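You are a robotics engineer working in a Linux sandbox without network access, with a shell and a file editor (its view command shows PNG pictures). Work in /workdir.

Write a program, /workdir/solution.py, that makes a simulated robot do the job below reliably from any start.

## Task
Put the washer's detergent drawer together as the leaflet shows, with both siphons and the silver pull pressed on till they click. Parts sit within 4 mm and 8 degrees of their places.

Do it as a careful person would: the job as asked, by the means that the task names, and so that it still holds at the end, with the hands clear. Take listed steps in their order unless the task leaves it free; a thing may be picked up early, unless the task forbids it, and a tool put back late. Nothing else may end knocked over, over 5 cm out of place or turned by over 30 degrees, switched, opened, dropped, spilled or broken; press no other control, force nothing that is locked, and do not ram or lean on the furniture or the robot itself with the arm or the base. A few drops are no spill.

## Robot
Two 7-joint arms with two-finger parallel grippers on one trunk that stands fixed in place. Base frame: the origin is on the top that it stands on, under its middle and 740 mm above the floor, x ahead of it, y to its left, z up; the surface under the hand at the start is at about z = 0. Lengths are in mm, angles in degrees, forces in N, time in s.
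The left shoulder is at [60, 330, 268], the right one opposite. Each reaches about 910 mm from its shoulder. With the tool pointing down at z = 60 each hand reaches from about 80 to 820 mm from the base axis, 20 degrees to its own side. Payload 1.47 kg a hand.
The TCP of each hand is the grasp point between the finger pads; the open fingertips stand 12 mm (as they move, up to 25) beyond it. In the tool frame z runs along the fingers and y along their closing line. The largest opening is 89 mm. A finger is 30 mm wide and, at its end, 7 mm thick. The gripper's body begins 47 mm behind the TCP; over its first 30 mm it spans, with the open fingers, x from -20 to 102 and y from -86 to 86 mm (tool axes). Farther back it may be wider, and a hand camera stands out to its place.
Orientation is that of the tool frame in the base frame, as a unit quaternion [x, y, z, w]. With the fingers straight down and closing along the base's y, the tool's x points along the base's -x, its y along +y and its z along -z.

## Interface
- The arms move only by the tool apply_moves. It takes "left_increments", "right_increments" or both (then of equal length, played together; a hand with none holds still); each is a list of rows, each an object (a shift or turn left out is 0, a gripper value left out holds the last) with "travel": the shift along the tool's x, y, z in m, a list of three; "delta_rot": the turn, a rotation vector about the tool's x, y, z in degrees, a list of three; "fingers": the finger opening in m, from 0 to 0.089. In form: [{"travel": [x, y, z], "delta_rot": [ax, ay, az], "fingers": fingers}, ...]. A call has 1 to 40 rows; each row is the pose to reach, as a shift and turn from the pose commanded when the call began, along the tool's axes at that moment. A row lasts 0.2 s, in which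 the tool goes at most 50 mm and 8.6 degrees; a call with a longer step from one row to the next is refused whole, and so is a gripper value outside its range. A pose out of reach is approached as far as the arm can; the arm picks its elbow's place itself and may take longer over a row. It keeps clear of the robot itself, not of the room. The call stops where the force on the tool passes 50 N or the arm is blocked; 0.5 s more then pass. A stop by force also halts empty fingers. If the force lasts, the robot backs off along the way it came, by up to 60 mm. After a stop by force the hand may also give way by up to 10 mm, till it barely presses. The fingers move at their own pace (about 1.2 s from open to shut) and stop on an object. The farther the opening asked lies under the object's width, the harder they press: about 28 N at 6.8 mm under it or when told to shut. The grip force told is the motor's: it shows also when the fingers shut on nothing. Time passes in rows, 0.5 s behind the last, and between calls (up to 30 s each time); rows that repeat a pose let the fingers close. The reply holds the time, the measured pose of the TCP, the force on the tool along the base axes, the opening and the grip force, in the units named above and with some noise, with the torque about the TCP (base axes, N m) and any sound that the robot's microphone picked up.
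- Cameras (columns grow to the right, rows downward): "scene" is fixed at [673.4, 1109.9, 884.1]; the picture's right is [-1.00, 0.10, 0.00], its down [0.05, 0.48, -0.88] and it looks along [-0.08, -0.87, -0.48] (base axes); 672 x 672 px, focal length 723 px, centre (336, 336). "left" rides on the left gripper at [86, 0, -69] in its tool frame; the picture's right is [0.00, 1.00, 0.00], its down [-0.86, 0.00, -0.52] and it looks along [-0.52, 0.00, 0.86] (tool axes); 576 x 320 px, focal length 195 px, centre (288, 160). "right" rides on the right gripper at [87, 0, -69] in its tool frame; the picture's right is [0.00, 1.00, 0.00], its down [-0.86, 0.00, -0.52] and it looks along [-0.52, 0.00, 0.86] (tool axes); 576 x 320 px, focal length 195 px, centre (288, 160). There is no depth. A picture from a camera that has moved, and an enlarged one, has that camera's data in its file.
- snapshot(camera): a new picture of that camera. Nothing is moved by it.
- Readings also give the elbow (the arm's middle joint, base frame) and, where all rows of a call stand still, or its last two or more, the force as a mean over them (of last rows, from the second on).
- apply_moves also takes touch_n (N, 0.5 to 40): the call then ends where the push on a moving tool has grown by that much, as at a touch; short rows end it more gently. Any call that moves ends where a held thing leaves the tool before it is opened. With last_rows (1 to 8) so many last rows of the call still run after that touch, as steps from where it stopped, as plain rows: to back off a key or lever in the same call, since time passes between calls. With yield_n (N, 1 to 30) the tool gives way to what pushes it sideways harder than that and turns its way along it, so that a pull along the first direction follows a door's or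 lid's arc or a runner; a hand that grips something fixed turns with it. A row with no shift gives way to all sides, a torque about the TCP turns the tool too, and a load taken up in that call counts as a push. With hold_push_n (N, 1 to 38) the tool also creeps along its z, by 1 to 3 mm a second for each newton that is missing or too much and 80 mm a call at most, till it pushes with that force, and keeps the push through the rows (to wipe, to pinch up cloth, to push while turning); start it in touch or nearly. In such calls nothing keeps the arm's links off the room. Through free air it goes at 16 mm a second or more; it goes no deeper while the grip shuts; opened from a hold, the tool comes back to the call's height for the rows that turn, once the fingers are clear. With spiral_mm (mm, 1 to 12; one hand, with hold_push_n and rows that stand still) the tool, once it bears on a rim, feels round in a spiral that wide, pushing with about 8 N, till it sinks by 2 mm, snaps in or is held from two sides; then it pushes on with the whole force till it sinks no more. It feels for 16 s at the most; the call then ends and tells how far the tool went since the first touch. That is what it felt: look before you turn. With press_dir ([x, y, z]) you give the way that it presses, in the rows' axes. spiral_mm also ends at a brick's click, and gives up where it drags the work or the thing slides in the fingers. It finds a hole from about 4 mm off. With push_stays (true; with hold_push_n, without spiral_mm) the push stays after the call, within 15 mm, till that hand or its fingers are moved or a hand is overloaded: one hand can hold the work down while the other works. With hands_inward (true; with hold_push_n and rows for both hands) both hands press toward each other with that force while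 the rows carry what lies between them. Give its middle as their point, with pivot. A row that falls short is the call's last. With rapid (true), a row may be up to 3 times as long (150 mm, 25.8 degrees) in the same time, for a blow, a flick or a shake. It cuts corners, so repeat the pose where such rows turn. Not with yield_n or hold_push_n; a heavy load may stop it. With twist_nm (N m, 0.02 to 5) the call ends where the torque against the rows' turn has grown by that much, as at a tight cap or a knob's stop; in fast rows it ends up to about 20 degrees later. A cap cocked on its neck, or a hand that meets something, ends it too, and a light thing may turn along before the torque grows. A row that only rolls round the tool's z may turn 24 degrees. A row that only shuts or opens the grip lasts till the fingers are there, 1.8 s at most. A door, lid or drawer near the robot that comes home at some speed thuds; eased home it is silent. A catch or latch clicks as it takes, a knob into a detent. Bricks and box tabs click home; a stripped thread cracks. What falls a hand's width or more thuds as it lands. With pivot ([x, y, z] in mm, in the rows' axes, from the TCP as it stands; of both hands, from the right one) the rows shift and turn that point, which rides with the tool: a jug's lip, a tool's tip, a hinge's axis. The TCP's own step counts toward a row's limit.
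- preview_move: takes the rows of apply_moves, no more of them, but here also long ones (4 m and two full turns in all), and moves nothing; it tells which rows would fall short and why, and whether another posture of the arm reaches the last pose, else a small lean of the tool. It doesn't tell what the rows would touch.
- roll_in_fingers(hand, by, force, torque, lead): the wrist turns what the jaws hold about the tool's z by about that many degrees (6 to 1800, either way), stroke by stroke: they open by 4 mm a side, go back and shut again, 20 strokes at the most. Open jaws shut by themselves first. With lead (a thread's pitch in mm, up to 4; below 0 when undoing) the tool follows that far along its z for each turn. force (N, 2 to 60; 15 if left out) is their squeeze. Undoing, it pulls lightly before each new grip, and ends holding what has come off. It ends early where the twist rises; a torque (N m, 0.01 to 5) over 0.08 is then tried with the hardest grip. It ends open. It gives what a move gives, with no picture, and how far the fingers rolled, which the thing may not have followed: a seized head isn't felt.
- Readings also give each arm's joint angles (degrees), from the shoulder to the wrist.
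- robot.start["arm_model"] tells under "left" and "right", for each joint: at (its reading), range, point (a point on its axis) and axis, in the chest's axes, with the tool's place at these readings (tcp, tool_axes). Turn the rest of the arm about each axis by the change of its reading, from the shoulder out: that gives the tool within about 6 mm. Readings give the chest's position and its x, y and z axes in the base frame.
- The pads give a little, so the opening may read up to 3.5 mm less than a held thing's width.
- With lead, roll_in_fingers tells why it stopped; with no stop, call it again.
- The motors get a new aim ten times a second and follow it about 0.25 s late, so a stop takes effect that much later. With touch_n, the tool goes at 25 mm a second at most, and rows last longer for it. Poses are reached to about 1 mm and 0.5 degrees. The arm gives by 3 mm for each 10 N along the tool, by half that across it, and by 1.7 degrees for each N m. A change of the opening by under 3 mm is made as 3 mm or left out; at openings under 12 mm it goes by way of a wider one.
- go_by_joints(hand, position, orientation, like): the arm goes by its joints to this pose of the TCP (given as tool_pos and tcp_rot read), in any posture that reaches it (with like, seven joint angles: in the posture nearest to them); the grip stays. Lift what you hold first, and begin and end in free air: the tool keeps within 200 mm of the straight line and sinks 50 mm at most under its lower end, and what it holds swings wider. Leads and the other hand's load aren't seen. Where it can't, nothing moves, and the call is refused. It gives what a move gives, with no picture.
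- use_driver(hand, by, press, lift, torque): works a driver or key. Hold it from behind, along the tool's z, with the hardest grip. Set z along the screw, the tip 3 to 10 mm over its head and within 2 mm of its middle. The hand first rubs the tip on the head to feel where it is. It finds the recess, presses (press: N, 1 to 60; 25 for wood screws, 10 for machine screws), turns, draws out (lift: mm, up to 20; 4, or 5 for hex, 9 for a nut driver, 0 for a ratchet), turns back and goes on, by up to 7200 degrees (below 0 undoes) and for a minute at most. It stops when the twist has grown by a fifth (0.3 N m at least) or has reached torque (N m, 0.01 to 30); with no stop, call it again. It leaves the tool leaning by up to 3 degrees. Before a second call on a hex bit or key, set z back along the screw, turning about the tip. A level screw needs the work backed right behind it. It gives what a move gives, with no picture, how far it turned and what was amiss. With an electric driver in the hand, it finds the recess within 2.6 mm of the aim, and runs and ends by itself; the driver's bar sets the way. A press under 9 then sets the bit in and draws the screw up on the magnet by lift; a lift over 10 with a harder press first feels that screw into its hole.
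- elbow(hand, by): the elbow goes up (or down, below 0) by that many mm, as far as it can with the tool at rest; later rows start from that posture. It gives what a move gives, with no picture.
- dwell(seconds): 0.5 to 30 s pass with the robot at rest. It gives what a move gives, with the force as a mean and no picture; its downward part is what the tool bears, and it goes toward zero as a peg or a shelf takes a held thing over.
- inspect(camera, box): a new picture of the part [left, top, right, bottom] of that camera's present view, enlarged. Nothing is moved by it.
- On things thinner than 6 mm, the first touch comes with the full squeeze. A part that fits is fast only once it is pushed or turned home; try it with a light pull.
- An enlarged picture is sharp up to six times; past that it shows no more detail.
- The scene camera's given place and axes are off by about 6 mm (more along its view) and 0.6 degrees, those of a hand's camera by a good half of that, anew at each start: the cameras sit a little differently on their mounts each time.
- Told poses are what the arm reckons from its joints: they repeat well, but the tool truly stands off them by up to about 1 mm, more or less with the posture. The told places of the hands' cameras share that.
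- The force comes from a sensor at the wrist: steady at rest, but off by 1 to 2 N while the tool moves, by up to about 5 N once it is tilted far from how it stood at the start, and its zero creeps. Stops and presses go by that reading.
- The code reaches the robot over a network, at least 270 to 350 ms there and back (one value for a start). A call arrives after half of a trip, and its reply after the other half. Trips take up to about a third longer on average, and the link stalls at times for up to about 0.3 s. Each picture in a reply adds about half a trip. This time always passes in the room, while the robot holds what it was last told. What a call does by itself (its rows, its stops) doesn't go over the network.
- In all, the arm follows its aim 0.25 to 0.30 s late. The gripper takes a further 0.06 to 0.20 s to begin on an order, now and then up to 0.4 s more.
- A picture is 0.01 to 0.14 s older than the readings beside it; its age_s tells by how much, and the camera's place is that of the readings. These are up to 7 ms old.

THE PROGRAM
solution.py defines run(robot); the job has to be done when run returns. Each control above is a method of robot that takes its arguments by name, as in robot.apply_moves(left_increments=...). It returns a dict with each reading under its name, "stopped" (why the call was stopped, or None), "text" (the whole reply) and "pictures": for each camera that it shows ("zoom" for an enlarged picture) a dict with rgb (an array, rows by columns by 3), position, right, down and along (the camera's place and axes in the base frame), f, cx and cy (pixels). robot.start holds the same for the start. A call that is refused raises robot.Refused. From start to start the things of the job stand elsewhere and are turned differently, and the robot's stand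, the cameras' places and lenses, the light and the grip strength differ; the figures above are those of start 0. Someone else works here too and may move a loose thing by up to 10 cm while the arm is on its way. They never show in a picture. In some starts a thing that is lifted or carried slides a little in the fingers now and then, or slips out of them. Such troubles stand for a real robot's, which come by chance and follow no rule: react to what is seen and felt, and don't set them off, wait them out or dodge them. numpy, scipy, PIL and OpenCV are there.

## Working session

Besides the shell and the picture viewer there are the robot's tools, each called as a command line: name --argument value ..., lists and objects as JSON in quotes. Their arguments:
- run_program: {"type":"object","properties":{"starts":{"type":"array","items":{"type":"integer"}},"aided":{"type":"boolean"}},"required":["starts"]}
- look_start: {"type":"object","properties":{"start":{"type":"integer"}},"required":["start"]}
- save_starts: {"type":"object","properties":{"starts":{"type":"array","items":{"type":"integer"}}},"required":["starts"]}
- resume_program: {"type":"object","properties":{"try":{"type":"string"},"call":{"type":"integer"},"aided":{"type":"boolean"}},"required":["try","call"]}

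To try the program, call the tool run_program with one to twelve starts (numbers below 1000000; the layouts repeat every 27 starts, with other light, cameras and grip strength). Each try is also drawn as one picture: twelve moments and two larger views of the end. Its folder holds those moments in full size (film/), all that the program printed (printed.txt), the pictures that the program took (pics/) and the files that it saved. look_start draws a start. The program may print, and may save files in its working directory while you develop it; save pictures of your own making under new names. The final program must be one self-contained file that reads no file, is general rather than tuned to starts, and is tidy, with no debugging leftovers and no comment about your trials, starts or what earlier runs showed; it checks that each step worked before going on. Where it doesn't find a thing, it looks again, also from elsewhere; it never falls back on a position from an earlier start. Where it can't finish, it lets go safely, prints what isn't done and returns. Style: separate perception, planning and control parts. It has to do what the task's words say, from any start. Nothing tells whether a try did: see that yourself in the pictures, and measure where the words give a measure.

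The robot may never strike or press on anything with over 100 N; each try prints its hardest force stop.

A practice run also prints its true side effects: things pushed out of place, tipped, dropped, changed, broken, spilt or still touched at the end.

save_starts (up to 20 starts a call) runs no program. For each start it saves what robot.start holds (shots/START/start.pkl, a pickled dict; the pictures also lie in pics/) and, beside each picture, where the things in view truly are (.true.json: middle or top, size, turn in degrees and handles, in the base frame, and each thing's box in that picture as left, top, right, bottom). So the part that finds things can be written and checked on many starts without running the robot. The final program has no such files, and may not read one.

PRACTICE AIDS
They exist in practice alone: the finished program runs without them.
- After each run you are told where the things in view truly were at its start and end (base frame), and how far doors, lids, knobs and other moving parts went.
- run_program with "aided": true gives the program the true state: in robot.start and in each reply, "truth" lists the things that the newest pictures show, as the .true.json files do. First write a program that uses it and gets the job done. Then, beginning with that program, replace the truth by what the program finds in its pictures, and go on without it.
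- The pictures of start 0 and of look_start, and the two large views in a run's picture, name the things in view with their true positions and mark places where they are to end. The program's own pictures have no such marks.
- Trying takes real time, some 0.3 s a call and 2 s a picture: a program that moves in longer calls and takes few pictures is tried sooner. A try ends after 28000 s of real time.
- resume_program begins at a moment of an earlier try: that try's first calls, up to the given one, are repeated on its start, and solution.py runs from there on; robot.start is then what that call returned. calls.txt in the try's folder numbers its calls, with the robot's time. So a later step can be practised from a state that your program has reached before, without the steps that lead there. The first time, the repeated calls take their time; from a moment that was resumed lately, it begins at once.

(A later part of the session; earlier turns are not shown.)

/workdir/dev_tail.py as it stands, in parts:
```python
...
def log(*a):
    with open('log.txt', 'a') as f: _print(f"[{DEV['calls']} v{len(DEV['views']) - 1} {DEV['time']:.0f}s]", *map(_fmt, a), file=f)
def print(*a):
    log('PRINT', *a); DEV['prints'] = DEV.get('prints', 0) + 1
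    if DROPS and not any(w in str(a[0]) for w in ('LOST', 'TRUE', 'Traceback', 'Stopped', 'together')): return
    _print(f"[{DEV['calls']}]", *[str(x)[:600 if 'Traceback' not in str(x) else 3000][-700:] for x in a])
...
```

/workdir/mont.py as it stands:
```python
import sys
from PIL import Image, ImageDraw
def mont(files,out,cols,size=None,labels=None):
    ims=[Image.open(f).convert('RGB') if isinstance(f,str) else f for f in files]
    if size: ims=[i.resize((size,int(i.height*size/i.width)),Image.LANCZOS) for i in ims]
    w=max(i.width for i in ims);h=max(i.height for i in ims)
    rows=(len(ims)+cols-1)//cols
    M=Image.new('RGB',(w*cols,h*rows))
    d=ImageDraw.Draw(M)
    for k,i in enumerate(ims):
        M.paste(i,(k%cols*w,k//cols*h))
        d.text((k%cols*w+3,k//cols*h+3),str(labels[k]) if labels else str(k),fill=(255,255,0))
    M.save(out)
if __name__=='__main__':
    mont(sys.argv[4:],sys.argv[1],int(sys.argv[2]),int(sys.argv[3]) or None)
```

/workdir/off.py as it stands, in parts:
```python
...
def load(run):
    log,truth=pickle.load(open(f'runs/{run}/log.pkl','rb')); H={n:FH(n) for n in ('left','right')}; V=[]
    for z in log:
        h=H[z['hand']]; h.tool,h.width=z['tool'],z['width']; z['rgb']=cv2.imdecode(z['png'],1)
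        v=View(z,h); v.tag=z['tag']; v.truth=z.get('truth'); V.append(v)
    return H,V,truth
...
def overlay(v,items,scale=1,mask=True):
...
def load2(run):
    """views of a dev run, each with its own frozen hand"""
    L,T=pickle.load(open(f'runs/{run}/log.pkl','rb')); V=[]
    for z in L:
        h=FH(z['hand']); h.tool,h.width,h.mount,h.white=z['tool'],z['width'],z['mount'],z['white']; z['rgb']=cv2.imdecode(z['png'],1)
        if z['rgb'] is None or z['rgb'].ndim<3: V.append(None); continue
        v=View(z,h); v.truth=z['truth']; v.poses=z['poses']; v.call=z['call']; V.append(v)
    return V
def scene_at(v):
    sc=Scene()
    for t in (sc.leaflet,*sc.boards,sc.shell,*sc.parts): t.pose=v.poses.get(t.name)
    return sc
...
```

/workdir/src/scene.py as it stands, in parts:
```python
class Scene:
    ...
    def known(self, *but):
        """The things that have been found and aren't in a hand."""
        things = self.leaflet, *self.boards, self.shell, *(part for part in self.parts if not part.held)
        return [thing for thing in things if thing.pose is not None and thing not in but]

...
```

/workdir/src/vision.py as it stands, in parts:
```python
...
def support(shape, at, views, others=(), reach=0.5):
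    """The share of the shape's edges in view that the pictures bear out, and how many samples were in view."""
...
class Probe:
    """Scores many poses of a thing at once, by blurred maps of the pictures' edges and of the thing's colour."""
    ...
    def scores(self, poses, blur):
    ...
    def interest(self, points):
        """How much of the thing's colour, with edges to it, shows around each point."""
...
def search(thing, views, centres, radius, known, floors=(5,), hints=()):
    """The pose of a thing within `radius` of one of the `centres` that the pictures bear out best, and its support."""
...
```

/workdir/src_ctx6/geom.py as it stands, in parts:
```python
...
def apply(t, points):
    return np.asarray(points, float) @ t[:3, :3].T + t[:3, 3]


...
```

View /workdir/runs/020_start24/film.png

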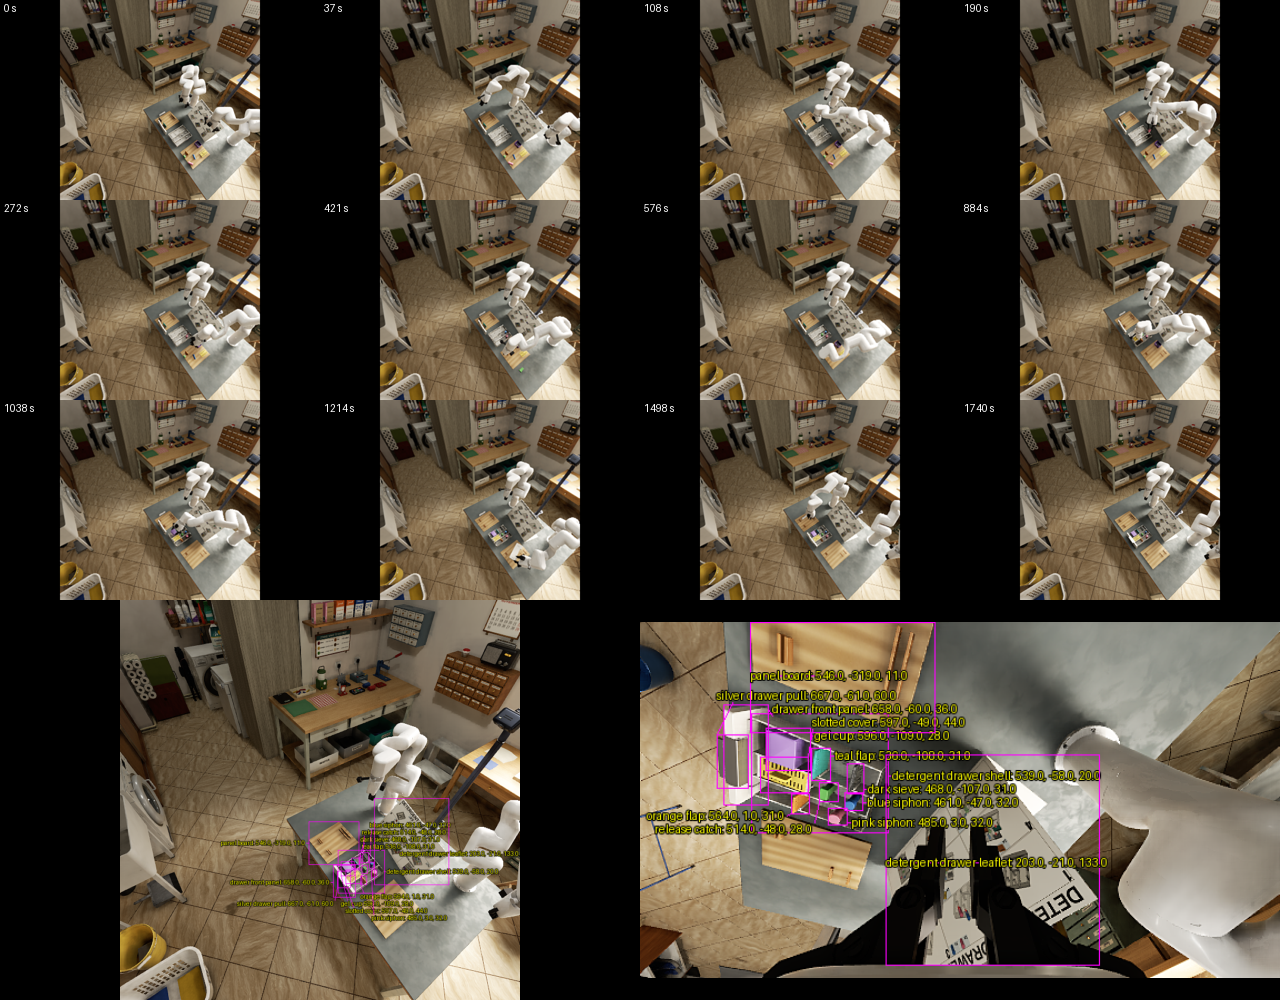

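```bash
cd /workdir && cat v1.py; cat > t40.py <<'E'
import pickle,sys,numpy as np
V,T=pickle.load(open(f'runs/{sys.argv[1]}/log.pkl','rb'))
last=None
for i,v in enumerate(V):
    t=v['truth'].get(sys.argv[2])
    if t:
        k=(np.round(t['centre'],0).tolist(),round(t['yaw']),round(t['tilt']))
        if k!=last: print(i,v['call'],k)
        last=k
E
python t40.py 020_start24 'silver drawer pull' | head; python v1.py 020_start24 3,4,7,8,10,11 'silver pull'
```

```text
exec(open('off.py').read())
V=load2(sys.argv[1]); ids=[int(a) for a in sys.argv[2].split(',')]
if len(sys.argv)>3 and sys.argv[3]=='raw': mont([Image.fromarray(V[i].rgb) for i in ids],'pics/m.png',min(3,len(ids)) if len(ids)!=4 else 2,576,ids)
else: show(V,ids,min(3,len(ids)) if len(ids)!=4 else 2,576,only=sys.argv[3].split(',') if len(sys.argv)>3 else None)
0 0 ([540.0, -445.0, 10.0], 3, 55)
7 750 ([540.0, -376.0, 18.0], 7, 55)
50 855 ([540.0, -377.0, 64.0], 7, 56)
51 858 ([521.0, 0.0, 121.0], -5, 45)
53 868 ([521.0, -1.0, 121.0], -5, 45)
54 872 ([667.0, -62.0, 120.0], 89, 1)
56 877 ([668.0, -61.0, 86.0], 89, 0)
58 890 ([667.0, -60.0, 61.0], 89, 2)
59 897 ([667.0, -61.0, 60.0], 89, 1)
```

View /workdir/pics/m.png

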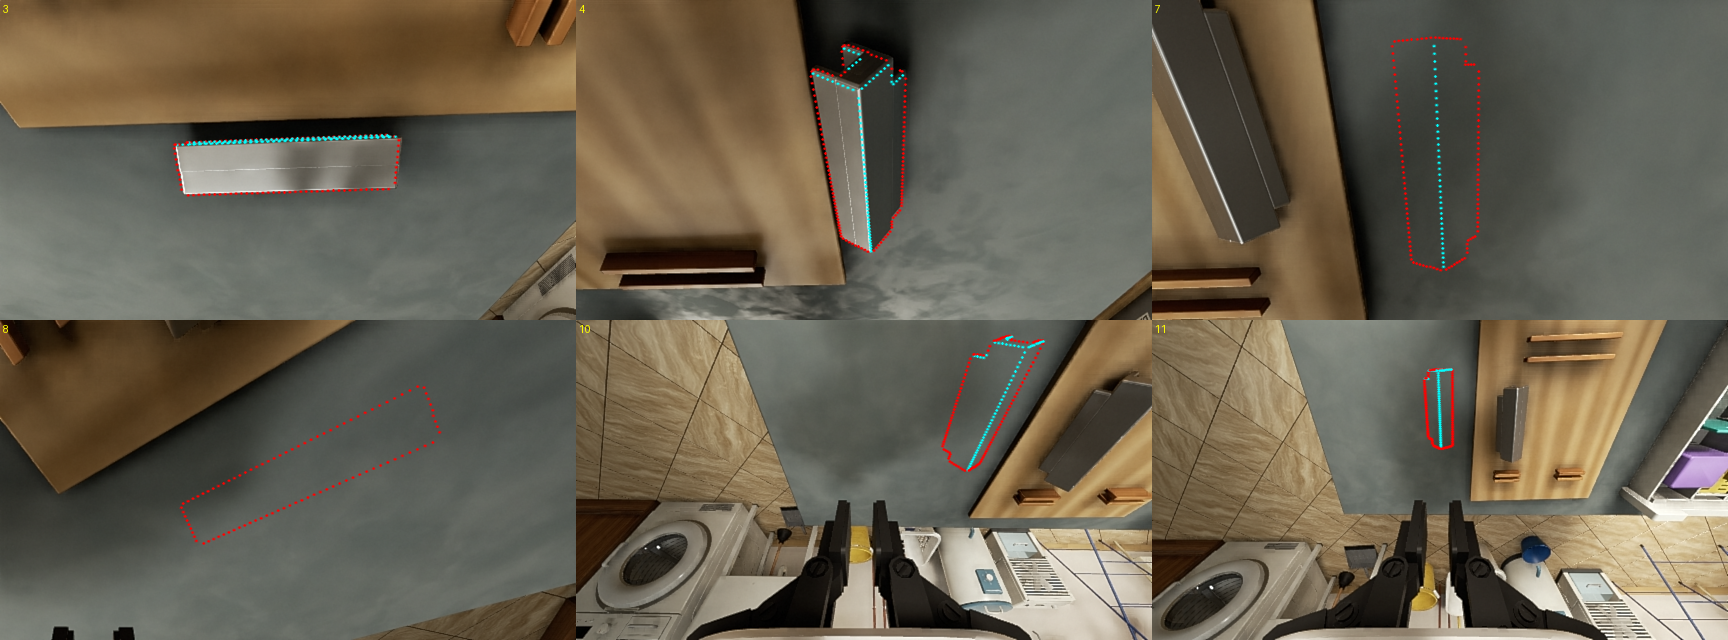

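```bash
cd /workdir && cat src/vision.py
```

```text
# ======================================================================================================================
# Perception
# ======================================================================================================================
FAINT_EDGE = 0.04
# How far a guessed pose may be off, in shifts and turns: of a camera's mount, of a part, of a thing flat on the table.
MOUNT_PLAY = (5, 5, 5, 0.5, 0.5, 0.5)
LOOSE = (8, 8, 8, 12, 12, 12)
FLAT = (8, 8, 0.3, 0.1, 0.1, 5)
# Hue, its spread, and the saturations at which a colour begins and is full.
HUES = {"pink": (20, 20, 0.08, 0.2), "purple": (68, 18, 0.1, 0.25), "blue": (138, 22, 0.15, 0.3),
        "teal": (190, 16, 0.15, 0.3), "green": (232, 16, 0.15, 0.35), "yellow": (277, 9, 0.25, 0.5),
        "orange": (298, 12, 0.45, 0.75), "wood": (300, 20, 0.08, 0.18)}
COLOURLESS = {"white", "silver", "dark"}


def _ramp(value, zero, one):
    return np.clip((value - zero) / (one - zero), 0, 1)


class View:
    """A picture from a hand's camera, whose told place is corrected by that hand's `mount`."""

    def __init__(self, picture, hand):
        self.hand, self.tool, self.other_arm = hand, hand.tool, []
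        self.gripper = Thing("gripper", gripper_shape(round(hand.width)), "dark", pose=hand.tool)
        self.loads = [replace(hand.part)] if hand.part else []
        if other := hand.other:
            self.loads.append(Thing("other hand", hand_shape(round(other.width)), "dark", pose=other.tool))
            self.other_arm = [Box(*np.add.outer(ball, (-55, 55))) for ball in other.arm.forward(other.joints)[1][:9]]
        self.f, self.centre = picture["f"], np.array([picture["cx"], picture["cy"]]) - 0.5
        axes = np.array([picture["right"], picture["down"], picture["along"]]).T
        self.told = pose(picture["position"], Rotation.from_matrix(axes).as_matrix())
        self.rgb, self.size = picture["rgb"], np.array(picture["rgb"].shape[1::-1])
        self._masked_with = self._clear = None

    @property
    def camera(self):
        return self.told @ self.hand.mount

    def project(self, points):
        q = apply(inverse(self.camera), points)
        return self.centre + self.f * q[..., :2] / np.maximum(q[..., 2:], 8)

    def grain(self, point):
        """The size of a pixel at this point."""
        return max(apply(inverse(self.camera), point)[2], 40) / self.f

    def silhouette(self, solids, at, margin):
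        mask = np.zeros(self.size[::-1], np.uint8)
        for solid in solids:
            corners = np.clip(self.project(apply(at, solid.skin(400.0))), -9000, 9000)
            hull = cv2.convexHull(corners.round().astype(np.int32))
            cv2.fillConvexPoly(mask, hull, 1)
            cv2.polylines(mask, [hull], True, 1, 1 + 2 * int(margin))
        return mask > 0

    def drawing(self, thing):
        """Where the thing's edges run in the picture."""
        mask = np.zeros(self.size[::-1], np.uint8)
        points, tangents, *_ = thing.shape.visible_edges(apply(inverse(thing.pose), self.camera[:3, 3]))
        ends = self.project(apply(thing.pose, points[:, None] + 0.6 * thing.shape.step * np.stack([tangents, -tangents], 1)))
        return cv2.polylines(mask, np.clip(ends, -9000, 9000).round().astype(np.int32), False, 1, 1 + int(self.f / 150)) > 0

    @property
    def clear(self):
        """Where neither the gripper nor the other arm covers the picture."""
        if self._masked_with is not self.hand.mount:
            covered = self.silhouette(self.gripper.shape.solids, self.tool, 2 + self.f / 100)
            covered |= self.silhouette(self.other_arm, np.eye(4), 0)
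            self._masked_with, self._clear = self.hand.mount, ~covered
        return self._clear

    def tones(self):
        return np.log(cv2.GaussianBlur(self.rgb.astype(np.float32), (0, 0), 0.8) + 20)

    def chroma(self):
        """Red and blue against green."""
        return self.tones[..., ::2] - self.tones[..., 1:2]

    def likeness(self, colour):
        """How well each pixel has a colour, from 0 to 1."""
        red, blue = cv2.split(self.chroma() - self.hand.white)
        saturation, hue = cv2.cartToPolar(red, blue, angleInDegrees=True)
        if colour in HUES:
            middle, spread, faint, full = HUES[colour]
            return _ramp(np.abs((hue - middle + 180) % 360 - 180), 1.5 * spread, spread) * _ramp(saturation, faint, full)
        light = self.tones[..., 1] - np.percentile(self.tones[::4, ::4, 1], 60)
        if colour == "dark":
            return _ramp(light, 0.35, -0.1) * _ramp(saturation, 0.45, 0.2)
        return _ramp(saturation, 0.28, 0.14) * _ramp(light, -0.6, 0.3)

    def grain_lines(self):
        """Each pixel's edge as a vector of twice its angle, so that clutter cancels out in a blur."""
        gx, gy = (cv2.Sobel(self.tones, cv2.CV_32F, *order, scale=1 / 8) for order in ((1, 0), (0, 1)))
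        xx, yy, xy = (cv2.transform(a * b, np.ones((1, 3))) for a, b in ((gx, gx), (gy, gy), (gx, gy)))
        return np.dstack([xx - yy, 2 * xy]) / (xx + yy + (2 * FAINT_EDGE) ** 2)[..., None]

    def shows(self, points):
        """Which points lie in the picture and clear of the gripper; at the fingers they may be in front of it."""
        pixels, local = self.project(points), apply(inverse(self.tool), points)
        x, y = np.clip(pixels.round(), 0, self.size - 1).astype(int).T
        clear = self.clear[y, x]
        doubtful = ~clear & (np.abs(local) < (70, 100, 75)).all(axis=1)
        if doubtful.any():
            eye = apply(inverse(self.tool), self.camera[:3, 3])
            clear[doubtful] = ~self.gripper.shape.pierced(eye, local[doubtful] + 1.5 * (X + Z))
            clear[doubtful] &= ~self.gripper.shape.pierced(eye, local[doubtful] - 1.5 * (X + Z))
        return clear & ((pixels > 2) & (pixels < self.size - 3)).all(axis=1)


def _sample(image, pixels):
    return cv2.remap(image, pixels.astype(np.float32), None, cv2.INTER_LINEAR, borderMode=cv2.BORDER_REPLICATE)


@dataclass
class Match:
    """Points on a thing's edges, the picture's normals to them, and how far off and how plain the picture's edges are."""
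    view: View
    points: np.ndarray
    normals: np.ndarray
    offsets: np.ndarray
    strengths: np.ndarray
    outline: np.ndarray


def match_edges(view, shape, at, reach, others):
    """Looks for the picture's edges within about `reach` mm of those that the shape would show at this pose."""
    eye = view.camera[:3, 3]
    points, tangents, outward, outline, index = shape.visible_edges(apply(inverse(at), eye))
    keep = view.shows(apply(at, points))
    for other in (*others, *view.loads):
        if keep.any() and other.shape is not shape:
            local = inverse(other.pose)
            keep[keep] = ~other.shape.pierced(apply(local, eye), apply(local @ at, points[keep]))
    if not keep.any():
        return None
    points, tangents, outward = apply(at, points[keep]), tangents[keep] @ at[:3, :3].T, outward[keep] @ at[:3, :3].T
    pixels = view.project(points)
    along = unit(view.project(points + 0.1 * tangents) - pixels)
    normals = along[:, ::-1] * (1, -1)
    normals *= np.sign(((view.project(points + 0.1 * outward) - pixels) * normals).sum(1))[:, None]
    sigma = max(reach / view.grain(points.mean(axis=0)), 1.0)
    steps = np.arange(-int(2.5 * sigma + 3), int(2.5 * sigma + 3) + 1)
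    lines = pixels[:, None] + steps[:, None] * normals[:, None]
    profiles = sum(_sample(view.tones, lines + k * along[:, None]) for k in (-2.5, 0, 2.5)) / 3
    change, steps = (profiles[:, 2:] - profiles[:, :-2]) / 2, steps[1:-1]
    slope = np.linalg.norm(change, axis=2)
    if shape.pale:
        faces = shape.edges[index[keep], 6:12].reshape(-1, 2, 3) @ at[:3, :3].T
        brighter = ((view.project(points - 0.1 * faces.sum(axis=1) * (1, 1, 0)) - pixels) * normals).sum(1)
        slope *= change.sum(axis=2) * (brighter * (faces[..., 2].max(axis=1) > 0.95))[:, None] >= 0
    peaks = np.zeros_like(slope)
    peaks[:, 1:-1] = slope[:, 1:-1] * ((slope[:, 1:-1] >= slope[:, 2:]) & (slope[:, 1:-1] > slope[:, :-2]))
    plain = peaks ** 2 / (peaks ** 2 + FAINT_EDGE ** 2)
    best = np.clip((np.sqrt(plain * peaks / (peaks + 0.2)) * np.exp(-0.5 * (steps / sigma) ** 2)).argmax(axis=1), 1, len(steps) - 2)
    rows = np.arange(len(best))
    a, b, c = (slope[rows, best + k] for k in (-1, 0, 1))
    offsets = steps[best] + np.clip(0.5 * (a - c) / np.minimum(a - 2 * b + c, -1e-6), -1, 1)
    return Match(view, points, normals, offsets, plain[rows, best], outline[keep])


def _jacobians(match, pivot):
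    """How the edge points move along their normals (in pixels) with a twist of the thing, and of the camera."""
    camera = match.view.camera
    q = apply(inverse(camera), match.points)
    n = match.normals
    g = np.c_[n, -(n * q[:, :2]).sum(1) / q[:, 2]] * match.view.f / q[:, 2:]
    world = g @ camera[:3, :3].T
    return np.c_[world, np.radians(cross(match.points - pivot, world))], -np.c_[g, np.radians(cross(q, g))]


def _solve(jacobian, offsets, weights, noise, stiffness, pull):
    """The step that best explains the offsets, with little heed to those far off, against a Gaussian prior."""
    step = np.zeros(len(pull))
    for _ in range(5):
        heed = weights / (1 + ((offsets - jacobian @ step) / noise) ** 2) ** 2 / noise ** 2
        step = np.linalg.solve(jacobian.T @ (jacobian * heed[:, None]) + stiffness,
                               jacobian.T @ (heed * offsets) + stiffness @ pull)
    return step


def fit(shape, guess, views, play, reaches, others=(), axes=np.eye(3), hands=(), trust=np.inf):
    """Moves a shape from a guessed pose onto the pictures' edges, and corrects the mounts of `hands` along with it.

    `play` tells how far the guess may be off, in shifts and turns along `axes`. A picture counts as no more than
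    `trust` separate measurements.
    """
    at, centre = guess, pose(shape.middle)
    frame = np.kron(np.eye(2), axes)
    stiffness = np.diag(np.r_[np.zeros(6), np.tile(1 / np.array(MOUNT_PLAY) ** 2, len(hands))])
    stiffness[:6, :6] = frame @ np.diag(1 / np.array(play, float) ** 2) @ frame.T
    for reach in reaches:
        matches = [m for m in (match_edges(view, shape, at, reach, others) for view in views) if m]
        if not matches:
            break
        pivot, rows, noise = apply(at, shape.middle), [], []
        for m in matches:
            by_thing, by_camera = _jacobians(m, pivot)
            rows.append(np.hstack([by_thing] + [by_camera * (hand is m.view.hand) for hand in hands]))
            noise.append(np.full(len(by_thing), np.hypot(0.8 * reach / m.view.grain(pivot), 0.7)))
        pull = np.concatenate([twist_between(at @ centre, guess @ centre)]
                              + [twist_between(np.eye(4), inverse(hand.mount)) for hand in hands])
        weights = np.concatenate([m.strengths * min(0.3, trust / (m.strengths.sum() + 1)) for m in matches])
        step = _solve(np.vstack(rows), np.concatenate([m.offsets for m in matches]), weights, np.concatenate(noise),
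                      stiffness, pull)
        at = nudged(at @ centre, step[:6]) @ inverse(centre)
        for hand, twist in zip(hands, step[6:].reshape(-1, 6)):
            hand.mount = hand.mount @ nudged(np.eye(4), twist)
    return at


def support(shape, at, views, others=(), reach=0.5):
    """The share of the shape's edges in view that the pictures bear out, and how many samples were in view."""
    hits, weights = 0.0, 0.0
    for view in views:
        m = match_edges(view, shape, at, reach, others)
        if m:
            sigma = np.hypot(reach / view.grain(m.points.mean(axis=0)), 0.6)
            weight = np.where(m.outline, 1.0, 0.5)
            hits += (weight * m.strengths * np.exp(-0.5 * (m.offsets / sigma) ** 2)).sum()
            weights += weight.sum()
    return hits / (weights + 5), weights


class Probe:
    """Scores many poses of a thing at once, by blurred maps of the pictures' edges and of the thing's colour."""

    def __init__(self, thing, views, others):
        self.thing, self.views, self.maps = thing, views, {}
        shape = thing.shape
        seen = np.zeros(len(shape.edges))
        for rest, (a, b) in itertools.product(thing.rests, ((0, 0.1), (1, 0.3), (-1, -0.3), (0.3, -1), (-0.3, 1))):
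            seen[shape.visible_edges(shape.middle + 900 * rest.T @ (0.7 * a, 0.7 * b, 1))[4]] += 1
        rng = np.random.default_rng(0)
        e = shape.edges[np.argsort(rng.random(len(seen)) ** (1 / (seen + 1e-6)))[-int(70 + shape.radius):]]
        tangents, n1, n2, self.sides = e[:, 3:6], e[:, 6:9], e[:, 9:12], e[:, 13].astype(np.float32)
        points = e[:, :3] + 0.7 * e[:, 12:13] * (n1 + n2) * (self.sides == 0)[:, None]
        bulge = ((shape.skin @ unit(n1 + n2).T).max(axis=0) - (points * unit(n1 + n2)).sum(1))
        self.on_hull = ((bulge < 4) | (self.sides != 0)).astype(np.float32)
        self.limbs = (e[:, 12] * self.sides).astype(np.float32)
        self.points = np.c_[points, np.ones(len(e))].T.astype(np.float32)
        self.lines = np.c_[cross(points, tangents), tangents].T.astype(np.float32)
        self.faces = [np.c_[n, -(n * points).sum(1)].T.astype(np.float32) for n in (n1, n2, cross(n1 + n2, tangents))]
        body = shape.skin[rng.choice(len(shape.skin), 24)]
        self.body = np.c_[shape.middle + 0.9 * (body - shape.middle), np.ones(24)].T.astype(np.float32)
        self.layers = [self._layers(view, others) for view in views]

    def _layers(self, view, others):
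        """Maps of the edges and the colour that no known thing accounts for, and of where the thing could show."""
        free, edges, colour = view.clear.copy(), view.grain_lines(), view.likeness(self.thing.colour)
        for other in (*others, *view.loads):
            if other.name == "leaflet" or other in view.loads or other.colour == self.thing.colour == "wood":
                free &= ~view.silhouette(other.shape.solids, other.pose, 1)
            elif other.colour == self.thing.colour or {other.colour, self.thing.colour} <= COLOURLESS:
                colour *= ~view.silhouette(other.shape.solids, other.pose, 1)
            if other.colour != "wood":
                edges *= ~view.drawing(other)[..., None]
        return np.dstack([edges, colour, np.ones(free.shape, np.float32)]) * free[..., None]

    def _blurred(self, k, sigma):
        """Edge vectors with the colour's gradient; colour with openness; and the maps' shrinkage."""
        sigma = 1.3 ** round(np.log(max(sigma, 1.0)) / np.log(1.3))
        if (k, sigma) not in self.maps:
            shrink = 2 ** int(np.clip(np.log2(sigma / 1.5), 0, 4))
            small = cv2.resize(self.layers[k], None, fx=1 / shrink, fy=1 / shrink, interpolation=cv2.INTER_AREA)
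            small = cv2.GaussianBlur(small, (0, 0), sigma / shrink)
            lines = small[..., :2] * max(1.0, 0.7 * sigma)
            lines /= np.maximum(np.linalg.norm(lines, axis=2, keepdims=True), 1)
            colour = small[..., 2] / np.maximum(small[..., 3], 0.05)
            slope = [-2.5 * sigma / shrink * g * small[..., 3] for g in np.gradient(colour)[::-1]]
            self.maps[k, sigma] = np.dstack([lines] + slope).astype(np.float32), small[..., 2:].copy(), shrink
        return self.maps[k, sigma]

    def _pixels(self, view, q, shrink):
        scale = view.f / shrink / np.maximum(q[:, 2], 30)
        cx, cy = ((view.centre + 0.5) / shrink - 0.5).tolist()
        return q[:, 0] * scale + cx, q[:, 1] * scale + cy, scale

    def _view_sums(self, k, poses, blur):
        view = self.views[k]
        local = (inverse(view.camera) @ poses)[:, :3].astype(np.float32)
        rot, shift = local[..., :3], local[..., 3]
        lines, colours, shrink = self._blurred(k, blur * view.f / max(np.median(shift[:, 2]), 60))
        x, y, scale = self._pixels(view, (local.reshape(-1, 4) @ self.points).reshape(len(poses), 3, -1), shrink)
        skew = cross(shift[:, None], rot.transpose(0, 2, 1)).transpose(0, 2, 1)
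        nx, ny = (np.c_[rot[:, i], skew[:, i]] @ self.lines for i in (0, 1))
        norm = 1 / (np.hypot(nx, ny) + 1e-3)
        nx, ny = nx * norm, ny * norm
        eye = np.c_[-np.einsum("nij,ni->nj", rot, shift), np.ones(len(poses), np.float32)]
        f1, f2, outward = (eye @ face for face in self.faces)
        limb = self.sides != 0
        x, y = x + nx * self.limbs * scale, y + ny * self.limbs * scale
        found = cv2.remap(lines, x, y, cv2.INTER_LINEAR)
        free = cv2.remap(colours, x, y, cv2.INTER_LINEAR)[..., 1]
        shown, rim = limb | (f1 > 0) | (f2 > 0), (limb | (f1 * f2 < 0)) * self.on_hull
        agree = (found[..., 0] * (nx * nx - ny * ny) + found[..., 1] * 2 * nx * ny) * shown
        contrast = (found[..., 2] * nx + found[..., 3] * ny) * np.where(limb, self.sides, np.sign(outward)) * rim
        x, y, _ = self._pixels(view, (local.reshape(-1, 4) @ self.body).reshape(len(poses), 3, -1), shrink)
        fill = cv2.remap(colours, x, y, cv2.INTER_LINEAR)
        return np.array([[a.mean(axis=1) for a in sums] for sums in (
            (agree, contrast, fill[..., 0]), (free * shown + 0.07, free * rim + 0.03, fill[..., 1] + 0.1))])

    def scores(self, poses, blur):
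        sums = np.zeros((2, 3, len(poses)))
        middles = poses[:, :3, :3] @ self.thing.shape.middle + poses[:, :3, 3]
        for k, view in enumerate(self.views):
            beyond = (np.abs(view.project(middles) - view.size / 2) - view.size / 2).max(axis=1)
            shown = np.flatnonzero(beyond < 0.5 * self.thing.shape.radius * view.f / 300)
            for rows in np.array_split(shown, len(shown) // 1500 + 1) if len(shown) else ():
                sums[..., rows] += self._view_sums(k, poses[rows], blur)
        heed = (0.8, 0.1, 0.1) if self.thing.colour in ("silver", "dark") else (0.45, 0.3, 0.25)
        doubt = np.array([[0.3], [0.12], [0.5]]) * max(1, len(self.views) / 5)
        sunk = np.maximum(-3 - (poses[:, 2].astype(np.float32) @ self.points).min(axis=1), 0)
        return heed @ (sums[0] / (sums[1] + doubt)) - sunk / 80

    def tint(self, at):
        """How much of the thing's colour shows where the upper half of it would be."""
        points = apply(at, self.body[:3].T)
        points = points[points[:, 2] >= np.median(points[:, 2])]
        sums = sum(_sample(layers, view.project(points)[None])[0, view.shows(points), 2:].sum(axis=0)
                   for view, layers in zip(self.views, self.layers))
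        return sums[0] / (sums[1] + 1)

    def interest(self, points):
        """How much of the thing's colour, with edges to it, shows around each point."""
        total, seen = np.zeros(len(points)), np.full(len(points), 0.5)
        for view, layers in zip(self.views, self.layers):
            near = cv2.dilate(layers[..., 2].copy(), np.ones((3, 3), np.uint8))
            marks = np.dstack([np.hypot(layers[..., 0], layers[..., 1]) * near, layers[..., 3]])
            pixels = view.project(points)
            inside = view.shows(points)
            if inside.any():
                size = 3 + int(1.6 * self.thing.shape.radius / view.grain(points[inside].mean(axis=0)))
                x, y = pixels[inside].astype(int).T
                marks = cv2.blur(marks, (size, size))[y, x]
                total[inside] += marks[:, 0]
                seen[inside] += marks[:, 1]
        return total / seen

    def climb(self, poses, blur, freedoms):
        """One step uphill for each pose, in those of its shifts and turns that are free."""
        middle, rows = self.thing.shape.middle, np.arange(len(poses))
        stride = 0.6 * blur * np.repeat([1, np.degrees(1.4 / self.thing.shape.radius)], 3)

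        def moved(steps):
            twists = steps * stride
            out = np.repeat(poses[:, None], steps.shape[1], axis=1)
            spins = Rotation.from_rotvec(twists[..., 3:].reshape(-1, 3), degrees=True).as_matrix()
            out[..., :3, :3] = spins.reshape(len(poses), -1, 3, 3) @ out[..., :3, :3]
            out[..., :3, 3] += twists[..., :3] + (poses[:, None, :3, :3] - out[..., :3, :3]) @ middle
            return out, self.scores(out.reshape(-1, 4, 4), blur).reshape(len(poses), -1)

        axes = np.eye(6)[list(freedoms)]
        near, near_scores = moved(np.tile(np.vstack([axes, -axes]), (len(poses), 1, 1)))
        uphill = unit((near_scores[:, :len(axes)] - near_scores[:, len(axes):]) @ axes)
        far, far_scores = moved(uphill[:, None] * np.array([0, 0.5, 1.2, 2.2])[:, None])
        scores = np.c_[near_scores, far_scores]
        best = scores.argmax(axis=1)
        return np.concatenate([near, far], axis=1)[rows, best], scores[rows, best]


def _distinct(thing, poses, scores, apart, count):
    """The best poses that differ from each other in place or turn."""
    order = np.argsort(-scores)[:4000]
    poses, kept = poses[order], []
    middles = poses[:, :3, :3] @ thing.shape.middle + poses[:, :3, 3]
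    while len(poses) and len(kept) < count:
        kept.append(poses[0])
        axis, roll = poses[:, :3, 2] @ poses[0, :3, 2], poses[:, :3, 0] @ poses[0, :3, 0]
        roll = roll if thing.twins == 1 else np.abs(roll) if thing.twins == 2 else axis
        other = (np.linalg.norm(middles - middles[0], axis=1) > apart) | (np.minimum(axis, roll) < 0.92)
        poses, middles = poses[other], middles[other]
    return np.array(kept)


def _laid(thing, at, floors):
    """The pose eased into the nearest way of lying, on each of the floors."""
    rot = thing.eased(at)
    level = pose(apply(at, thing.shape.middle) - rot @ thing.shape.middle, rot)
    lowest = apply(level, thing.shape.skin)[:, 2].min()
    return [shifted(level, (floor - lowest) * Z) for floor in floors if abs(floor - lowest) < 7]


def _off_support(points, known):
    """How deep the points reach into the table or a board, or how far they float from everything, beyond a small error."""
    floor = np.zeros(len(points))
    for board in (t for t in known if t.colour == "wood"):
        floor[(np.abs(apply(inverse(board.pose), points)[:, :2]) < board.shape.high[:2] - 4).all(axis=1)] = BOARD_TOP
    height = (points[:, 2] - floor).min()
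    if height < 4:
        return max(-height - 2.5, 0)
    return max(min([height] + [t.shape.distance(apply(inverse(t.pose), points)).min() for t in known]) - 4, 0)


def _candidates(probe, cells, ways, blur, freedoms, count):
    """The poses that the probe rates best, starting from each way of lying on each cell."""
    thing, shape, starts = probe.thing, probe.thing.shape, []
    for way in ways:
        sweep = 360 / thing.twins if abs(way[2, 2]) > 0.99 else 360
        lift = ((shape.middle - shape.skin) @ way[2]).max()
        for yaw in np.arange(0, sweep, np.degrees(1.4 * blur / shape.radius)):
            poses = np.tile(pose(rot=turn(Z, yaw) @ way), (len(cells), 1, 1))
            poses[:, :3, 3] = cells + lift * Z - poses[0, :3, :3] @ shape.middle
            starts.append(poses)
    starts = np.concatenate(starts)
    poses = _distinct(thing, starts, probe.scores(starts, blur), 2.2 * blur, 24 + 2 * count)
    for shrink, spare in ((1, 4), (0.7, 2.2), (0.5, 1), (0.35, 0.4), (0.22, 0)):
        for _ in range(3):
            poses, scores = probe.climb(poses, shrink * blur, freedoms)
        poses = _distinct(thing, poses, scores + 0.7 * probe.scores(poses, blur), blur, int(count + max(count, 8) * spare))
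    return list(poses)


def search(thing, views, centres, radius, known, floors=(5,), hints=()):
    """The pose of a thing within `radius` of one of the `centres` that the pictures bear out best, and its support."""
    shape, loose = thing.shape, isinstance(thing, Part)
    carried, probe = loose and bool(thing.tried), Probe(thing, views, known)
    blur = float(np.clip(shape.radius / 7, 4, 14))
    centres = np.atleast_2d(centres)[:, :2]
    spans = [np.arange(along.min() - radius, along.max() + radius + 1, 1.4 * blur) for along in centres.T]
    cells = np.stack(np.meshgrid(*spans, floors), -1).reshape(-1, 3)
    cells = cells[np.linalg.norm(cells[:, None, :2] - centres, axis=2).min(axis=1) <= radius]
    cells[:, 0] = np.maximum(cells[:, 0], 100)  # in front of the robot
    interest = probe.interest(cells + shape.middle[2] * Z)
    cells = cells[np.argsort(-interest)[:min(2500, max(1, (interest >= 0.4 * interest.max()).sum()))]]
    poses = _candidates(probe, cells, thing.rests, blur, range(6) if loose else (0, 1, 5), 10 if loose else 5)
    if carried and radius < 50:  # it may have fallen: each way of lying, and of leaning on something, gets its chance
        for rest in thing.rests:
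            poses += _candidates(probe, cells, [rest], blur, (0, 1, 2, 5), 3)
            poses += _candidates(probe, cells, [turn(axis, 30) @ rest for axis in (X, -X, Y, -Y)], blur, range(6), 2)

    def tried(guess, reaches):
        at = fit(shape, guess, views, LOOSE if loose else FLAT, reaches, known)
        share, count = support(shape, at, views, known)
        rank = (share + probe.scores(at[None], 1.5)[0]) * (count + 1) ** 0.1
        if not loose:
            return rank, at, share
        # Most parts stand upright, few lean on something, and one that is in its seat shows less of itself.
        resting = angle(at[2, :3], thing.eased(at)[2]) < 5
        likely = 0.12 * (at[2, 2] > 0.98) + 0.08 * resting + 0.35 * (carried and thing.engaged(at))
        doubt = _off_support(apply(at, shape.skin), known) / 20 + (thing.colour in HUES) * max(0.4 - probe.tint(at), 0)
        return rank + likely - doubt, at, share - doubt

    if carried:
        hints = [*hints, *(thing.base.pose @ pose(thing.seat + k * thing.lead_in / 4 * Z) for k in range(3))]
    results = sorted((tried(guess, (2, 1.4, 1, 0.7, 0.5)) for guess in [*poses, *hints]), key=lambda r: -r[0])
    if loose:
        best = results[0][1]
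        beside = [shifted(best, side * axis * shape.radius / 13) for side in SIDES for axis in best[:3, :3].T]
        results += [tried(guess, (2, 1.4, 1, 0.7, 0.5)) for guess in beside]
        results += [tried(guess, (1, 0.7, 0.5, 0.4)) for r in results[:3] for guess in _laid(thing, r[1], (0, BOARD_TOP))]
    DEBUG[:] = sorted(results, key=lambda r: -r[0])  # dev
    return max(results, key=lambda r: r[0])[1:]
DEBUG = []  # dev
```

```bash
cd /workdir && cat off.py; cat src/geom.py
```

```text
import pickle,sys,os,time,glob
import numpy as np
np.set_printoptions(precision=2,suppress=True,linewidth=220)
for f in 'geom parts vision scene kin room grasp hand look job'.split():
    if os.path.exists(f'src/{f}.py'): exec(compile(open(f'src/{f}.py').read(),f'src/{f}.py','exec'))
class FakeRobot:
    def __init__(s,n): s.start=pickle.load(open(f'shots/{n}/start.pkl','rb'))
from PIL import Image, ImageDraw
from mont import mont
class FH:
    def __init__(s,n): s.name=n; s.mount=np.eye(4); s.white=np.float32([0.02,-0.07]); s.part=None; s.other=None
def load(run):
    log,truth=pickle.load(open(f'runs/{run}/log.pkl','rb')); H={n:FH(n) for n in ('left','right')}; V=[]
    for z in log:
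        h=H[z['hand']]; h.tool,h.width=z['tool'],z['width']; z['rgb']=cv2.imdecode(z['png'],1)
        v=View(z,h); v.tag=z['tag']; v.truth=z.get('truth'); V.append(v)
    return H,V,truth
TN={'shell':'detergent drawer shell','leaflet':'detergent drawer leaflet','front panel':'drawer front panel','silver pull':'silver drawer pull'}
def tn(t): return TN.get(t.name,t.name)
def overlay(v,items,scale=1,mask=True):
    im=v.rgb.copy()
    if mask: im[~v.clear]=im[~v.clear]//2+np.uint8([0,0,100])
    im=cv2.resize(im,None,fx=scale,fy=scale,interpolation=cv2.INTER_CUBIC)
    for shape,T in items:
        if T is None: continue
        P,t,o,outl,idx=shape.visible_edges(apply(inverse(T),v.camera[:3,3]))
        for u,ol in zip((v.project(apply(T,P))+.5)*scale-.5,outl):
            if abs(u).max()<5000: cv2.circle(im,tuple(int(x) for x in np.round(u*16)),12,(255,0,0) if ol else (0,255,255),-1,cv2.LINE_AA,4)
    return Image.fromarray(im)

def err(t,at,T):
    c=apply(at,t.shape.middle); tr=T[tn(t)]
    tilt=np.degrees(np.arccos(np.clip(at[2,2],-1,1)))
    dy=(yaw_of(at)-tr['yaw']+180/t.twins)%(360/t.twins)-180/t.twins
    return f"d={np.linalg.norm(c-tr['centre']):5.1f} dz={c[2]-tr['centre'][2]:4.1f} tilt {tilt:4.0f}/{tr['tilt']:3.0f} dyaw {dy:5.1f}"
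def whiten(H,V,shell):
    for h in H.values():
        h.white=np.median(np.vstack([v.chroma()[v.silhouette(shell.shape.solids,shell.pose,0)&v.clear] for v in V if v.hand is h and v.tag.startswith('shell')]),axis=0)

def log(*a): print(*a)
def truth(*a): return ''
def load2(run):
    """views of a dev run, each with its own frozen hand"""
    L,T=pickle.load(open(f'runs/{run}/log.pkl','rb')); V=[]
    for z in L:
        h=FH(z['hand']); h.tool,h.width,h.mount,h.white=z['tool'],z['width'],z['mount'],z['white']; z['rgb']=cv2.imdecode(z['png'],1)
        if z['rgb'] is None or z['rgb'].ndim<3: V.append(None); continue
        v=View(z,h); v.truth=z['truth']; v.poses=z['poses']; v.call=z['call']; V.append(v)
    return V
def scene_at(v):
    sc=Scene()
    for t in (sc.leaflet,*sc.boards,sc.shell,*sc.parts): t.pose=v.poses.get(t.name)
    return sc
def show(V,ids,cols=3,size=500,out='pics/m.png',only=None):
    ims=[]
    for i in ids:
        sc=scene_at(V[i]); ims.append(overlay(V[i],[(t.shape,t.pose) for t in sc.known() if only is None or any(o in t.name for o in only)],mask=False))
    mont(ims,out,cols,size,ids)
"""Assembles the washer's detergent drawer. Lengths are in mm, angles in degrees, poses are 4 x 4 matrices."""
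import collections
import contextlib
import functools
import itertools
from dataclasses import dataclass, field, replace

import cv2
import numpy as np
from scipy.spatial.transform import Rotation

cv2.setNumThreads(1)

# ======================================================================================================================
# Geometry
# ======================================================================================================================
X, Y, Z = np.eye(3)


def unit(v):
    v = np.asarray(v, float)
    return v / np.maximum(np.linalg.norm(v, axis=-1, keepdims=True), 1e-12)


def cross(a, b):
    return a[..., [1, 2, 0]] * b[..., [2, 0, 1]] - a[..., [2, 0, 1]] * b[..., [1, 2, 0]]


def turn(axis, by=1.0):
    """Rotation matrix of the rotation vector axis * by."""
    return Rotation.from_rotvec(np.asarray(axis, float) * by, degrees=True).as_matrix()


def rotvec(rot):
    return Rotation.from_matrix(rot).as_rotvec(degrees=True)


def pose(position=(0, 0, 0), rot=None):
    out = np.eye(4)
    out[:3, 3] = position
    if rot is not None:
        out[:3, :3] = rot
    return out


def inverse(t):
    return pose(-t[:3, :3].T @ t[:3, 3], t[:3, :3].T)


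def apply(t, points):
    return np.asarray(points, float) @ t[:3, :3].T + t[:3, 3]


def shifted(t, by):
    return pose(t[:3, 3] + by, t[:3, :3])


def nudged(t, twist):
    """The pose shifted by twist[:3] and turned about its own origin by twist[3:], both in the outer frame."""
    return pose(t[:3, 3] + twist[:3], turn(twist[3:]) @ t[:3, :3])


def twist_between(a, b):
    return np.r_[b[:3, 3] - a[:3, 3], rotvec(b[:3, :3] @ a[:3, :3].T)]


def gap(a, b):
    """Distance and angle between two poses."""
    twist = twist_between(a, b)
    return np.linalg.norm(twist[:3]), np.linalg.norm(twist[3:])


def yaw_of(t):
    return np.degrees(np.arctan2(t[1, 0], t[0, 0]))


def angle(a, b):
    return np.degrees(np.arccos(np.clip(np.dot(a, b), -1, 1)))


class Box:
    """A block given by its extents, optionally placed by a pose; `bevel` rounds its edges (along x, y and z)."""

    def __init__(self, xs, ys, zs, bevel=0.3, at=None):
        limits = np.sort(np.array([xs, ys, zs], float), axis=1)
        self.half = (limits[:, 1] - limits[:, 0]) / 2
        self.frame = (np.eye(4) if at is None else at) @ pose(limits.mean(axis=1))
        self.bevel = np.broadcast_to(bevel, 3)

    def planes(self):
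        normals = np.vstack([self.frame[:3, :3].T, -self.frame[:3, :3].T])
        return normals, normals @ self.frame[:3, 3] + np.tile(self.half, 2)

    def distance(self, points):
        over = np.abs(apply(inverse(self.frame), points)) - self.half
        return np.linalg.norm(np.maximum(over, 0), axis=-1) + np.minimum(over.max(axis=-1), 0)

    def skin(self, step):
        axes = [np.linspace(-h, h, int(np.ceil(2 * h / step)) + 1) for h in self.half]
        grid = np.stack(np.meshgrid(*axes), -1).reshape(-1, 3)
        return apply(self.frame, grid[(np.abs(grid) >= self.half - 1e-6).any(axis=1)])

    def edges(self, step):
        """Rows of: centre of the rounding, tangent, both faces' normals, radius, limb side (0 for a true edge)."""
        rows, axes = [], self.frame[:3, :3].T
        for k, (a, b) in itertools.product(range(3), itertools.product((-1, 1), repeat=2)):
            i, j, r = (k + 1) % 3, (k + 2) % 3, self.bevel[k]
            length = max(self.half[k] - max(self.bevel[i], self.bevel[j]), 0)
            count = max(int(2 * length / step + 0.6), 2 if length > 0.8 else 0)
            for s in ((np.arange(count) + 0.5) / max(count, 1) * 2 - 1) * length:
                centre = s * axes[k] + a * (self.half[i] - r) * axes[i] + b * (self.half[j] - r) * axes[j]
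                rows.append(np.r_[self.frame[:3, 3] + centre, axes[k], a * axes[i], b * axes[j], r, 0])
        return rows


class Rod:
    """An upright cylinder."""

    def __init__(self, x, y, radius, zs, bevel=0.3):
        self.centre = np.array([x, y, np.mean(zs)])
        self.radius, self.half, self.bevel = radius, abs(zs[1] - zs[0]) / 2, bevel

    @staticmethod
    def _ring(count):
        angles = np.arange(count) * 2 * np.pi / count
        return np.c_[np.cos(angles), np.sin(angles), 0 * angles]

    def planes(self):
        normals = np.vstack([self._ring(12), Z, -Z])
        return normals, normals @ self.centre + np.r_[np.full(12, 0.965 * self.radius), self.half, self.half]

    def distance(self, points):
        d = points - self.centre
        over = np.stack([np.hypot(d[..., 0], d[..., 1]) - self.radius, np.abs(d[..., 2]) - self.half], -1)
        return np.linalg.norm(np.maximum(over, 0), axis=-1) + np.minimum(over.max(axis=-1), 0)

    def skin(self, step):
        ring = self._ring(max(8, int(2 * np.pi * self.radius / step))) * self.radius
        heights = np.linspace(-self.half, self.half, int(np.ceil(2 * self.half / step)) + 1)
        return self.centre + np.vstack([ring + h * Z for h in heights] + [self.half * Z, -self.half * Z])

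    def edges(self, step):
        rows, r = [], self.bevel
        for out, end in itertools.product(self._ring(2 * int(np.pi * self.radius / step + 3.77)), (-1, 1)):
            centre = self.centre + (self.radius - r) * out + end * (self.half - r) * Z
            rows.append(np.r_[centre, cross(Z, out), out, end * Z, r, 0])
        count = int(2 * self.half / step + 0.77)
        for s, side in itertools.product(((np.arange(count) + 0.5) / count * 2 - 1) * (self.half - r), (-1, 1)):
            rows.append(np.r_[self.centre + s * Z, Z, X, Y, self.radius, side])
        return rows


class Shape:
    """A union of convex solids; of a pale one, the faces that look up are brighter than what shows beside them."""

    def __init__(self, solids, step=3.0, pale=False):
        self.solids, self.step, self.pale = solids, step, pale
        planes = [s.planes() for s in solids]
        self.normals = np.vstack([n for n, _ in planes]).astype(np.float32)
        self.offsets = np.concatenate([d for _, d in planes]).astype(np.float32)
        self.first_plane = np.cumsum([0] + [len(d) for _, d in planes[:-1]])
        self.skin = np.vstack([s.skin(6.0) for s in solids])
        self.low, self.high = self.skin.min(axis=0), self.skin.max(axis=0)
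        self.middle = (self.low + self.high) / 2
        self.radius = np.linalg.norm(self.skin - self.middle, axis=1).max()
        self._edges = None

    def distance(self, points):
        return np.min([s.distance(points) for s in self.solids], axis=0)

    @property
    def edges(self):
        """Samples of the convex edges and round limbs that lie on the union's surface."""
        if self._edges is None:
            rows = np.array([row for s in self.solids for row in s.edges(self.step)])
            centre, n1, n2, r, limb = rows[:, :3], rows[:, 6:9], rows[:, 9:12], rows[:, 12:13], rows[:, 13] != 0
            corner = centre + r * (n1 + n2)
            beside = [corner + 0.1 * (a * n1 + b * n2) for a, b in ((1, 1), (1, -1), (-1, 1))]
            free = np.all([self.distance(p) > 0 for p in beside], axis=0)
            self._edges = rows[np.where(limb, self.distance(centre + (r + 0.1) * X) > 0, free)]
        return self._edges

    def pierced(self, eye, points, beyond=False):
        """Whether the lines of sight from eye to the points (or on past them) pass through the shape."""
        room = self.offsets - self.normals @ eye.astype(np.float32)
        rate = (points - eye).astype(np.float32) @ self.normals.T
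        with np.errstate(divide="ignore", invalid="ignore"):
            at = room / rate
        enter = np.maximum.reduceat(np.where(rate < 0, at, 0), self.first_plane, axis=1)
        leave = np.minimum.reduceat(np.where(rate >= 0, at, np.inf), self.first_plane, axis=1)
        return (np.maximum(enter, 0) < np.minimum(leave, np.inf if beyond else 1)).any(axis=1)

    def visible_edges(self, eye):
        """Points, tangents and outward directions of the edges seen from eye, and which of them are outline."""
        e = self.edges
        centre, tangent, n1, n2, r, side = e[:, :3], e[:, 3:6], e[:, 6:9], e[:, 9:12], e[:, 12:13], e[:, 13]
        sight = unit(eye - centre)
        across = unit(cross(tangent, sight))
        f1, f2, limb = (n1 * sight).sum(1), (n2 * sight).sum(1), side != 0
        across *= np.where(limb, side, np.sign((across * (n1 + n2)).sum(1)))[:, None]
        contour = limb | (f1 * f2 < 0)
        points = centre + r * np.where(contour[:, None], across, unit(n1 + n2))
        probe = np.where(limb[:, None], centre + (r + 0.2) * across, centre + (r + 0.1) * (n1 + n2))
        crease = (np.minimum(f1, f2) > 0) & (r[:, 0] < 2)
        index = np.flatnonzero((contour | crease) & (np.abs((tangent * sight).sum(1)) < 0.97))
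        index = index[~self.pierced(eye, probe[index])]
        outline = contour[index] & ~self.pierced(eye, probe[index] + 0.6 * across[index], beyond=True)
        return points[index], tangent[index], across[index], outline, index
```

```bash
cd /workdir && cat > t41.py <<'E'
exec(open('off.py').read())
V=load2('020_start24')
ids=[int(a) for a in sys.argv[1].split(',')]; rad=float(sys.argv[2])
sc=scene_at(V[ids[-1]]); p=sc.parts[-1]; views=[V[i] for i in ids]
good=scene_at(V[48]).parts[-1].pose
print('support true',[support(p.shape,good,[v],sc.known(p)) for v in views])
pr=Probe(p,views,sc.known(p))
for b in (8,5,3,1.5): print(b,pr.scores(good[None],b))
c=apply(good,p.shape.middle)
cells=np.stack(np.meshgrid(np.arange(350,750,10),np.arange(-600,-200,10),[4]),-1).reshape(-1,3).astype(float)
it=pr.interest(cells+11*Z); k=np.linalg.norm(cells[:,:2]-c[:2],axis=1).argmin(); print('interest',it[k],it.max(),cells[it.argmax()],(it>it[k]).sum())
t=time.time(); at,share=search(p,views,p.middle,rad,sc.known(p),(4,40) if rad<200 else (4,),[p.pose]); print(share,apply(at,p.shape.middle)-c,time.time()-t)
ims=[]
for v,l in zip(views,pr.layers):
    ims+= [overlay(v,[(p.shape,good)],mask=False), Image.fromarray((np.dstack([np.hypot(l[...,0],l[...,1]),l[...,2],l[...,3]*.3])*255).clip(0,255).astype(np.uint8))]
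mont(ims,'pics/m.png',2,576,list(range(len(ims))))
E
OMP_NUM_THREADS=1 python t41.py 10,11,12 170
```

```text
support true [(np.float64(0.4624242756650997), np.float64(131.5)), (np.float64(0.704079031602456), np.float64(155.0)), (np.float64(0.7591318127784689), np.float64(144.5))]
8 [0.4]
5 [0.43]
3 [0.42]
1.5 [0.37]
interest 0.0571766442486218 0.18295549494879587 [ 730. -220.    4.] 422
0.22766902992226046 [-25.43   4.03  25.74] 1.4175469875335693
```

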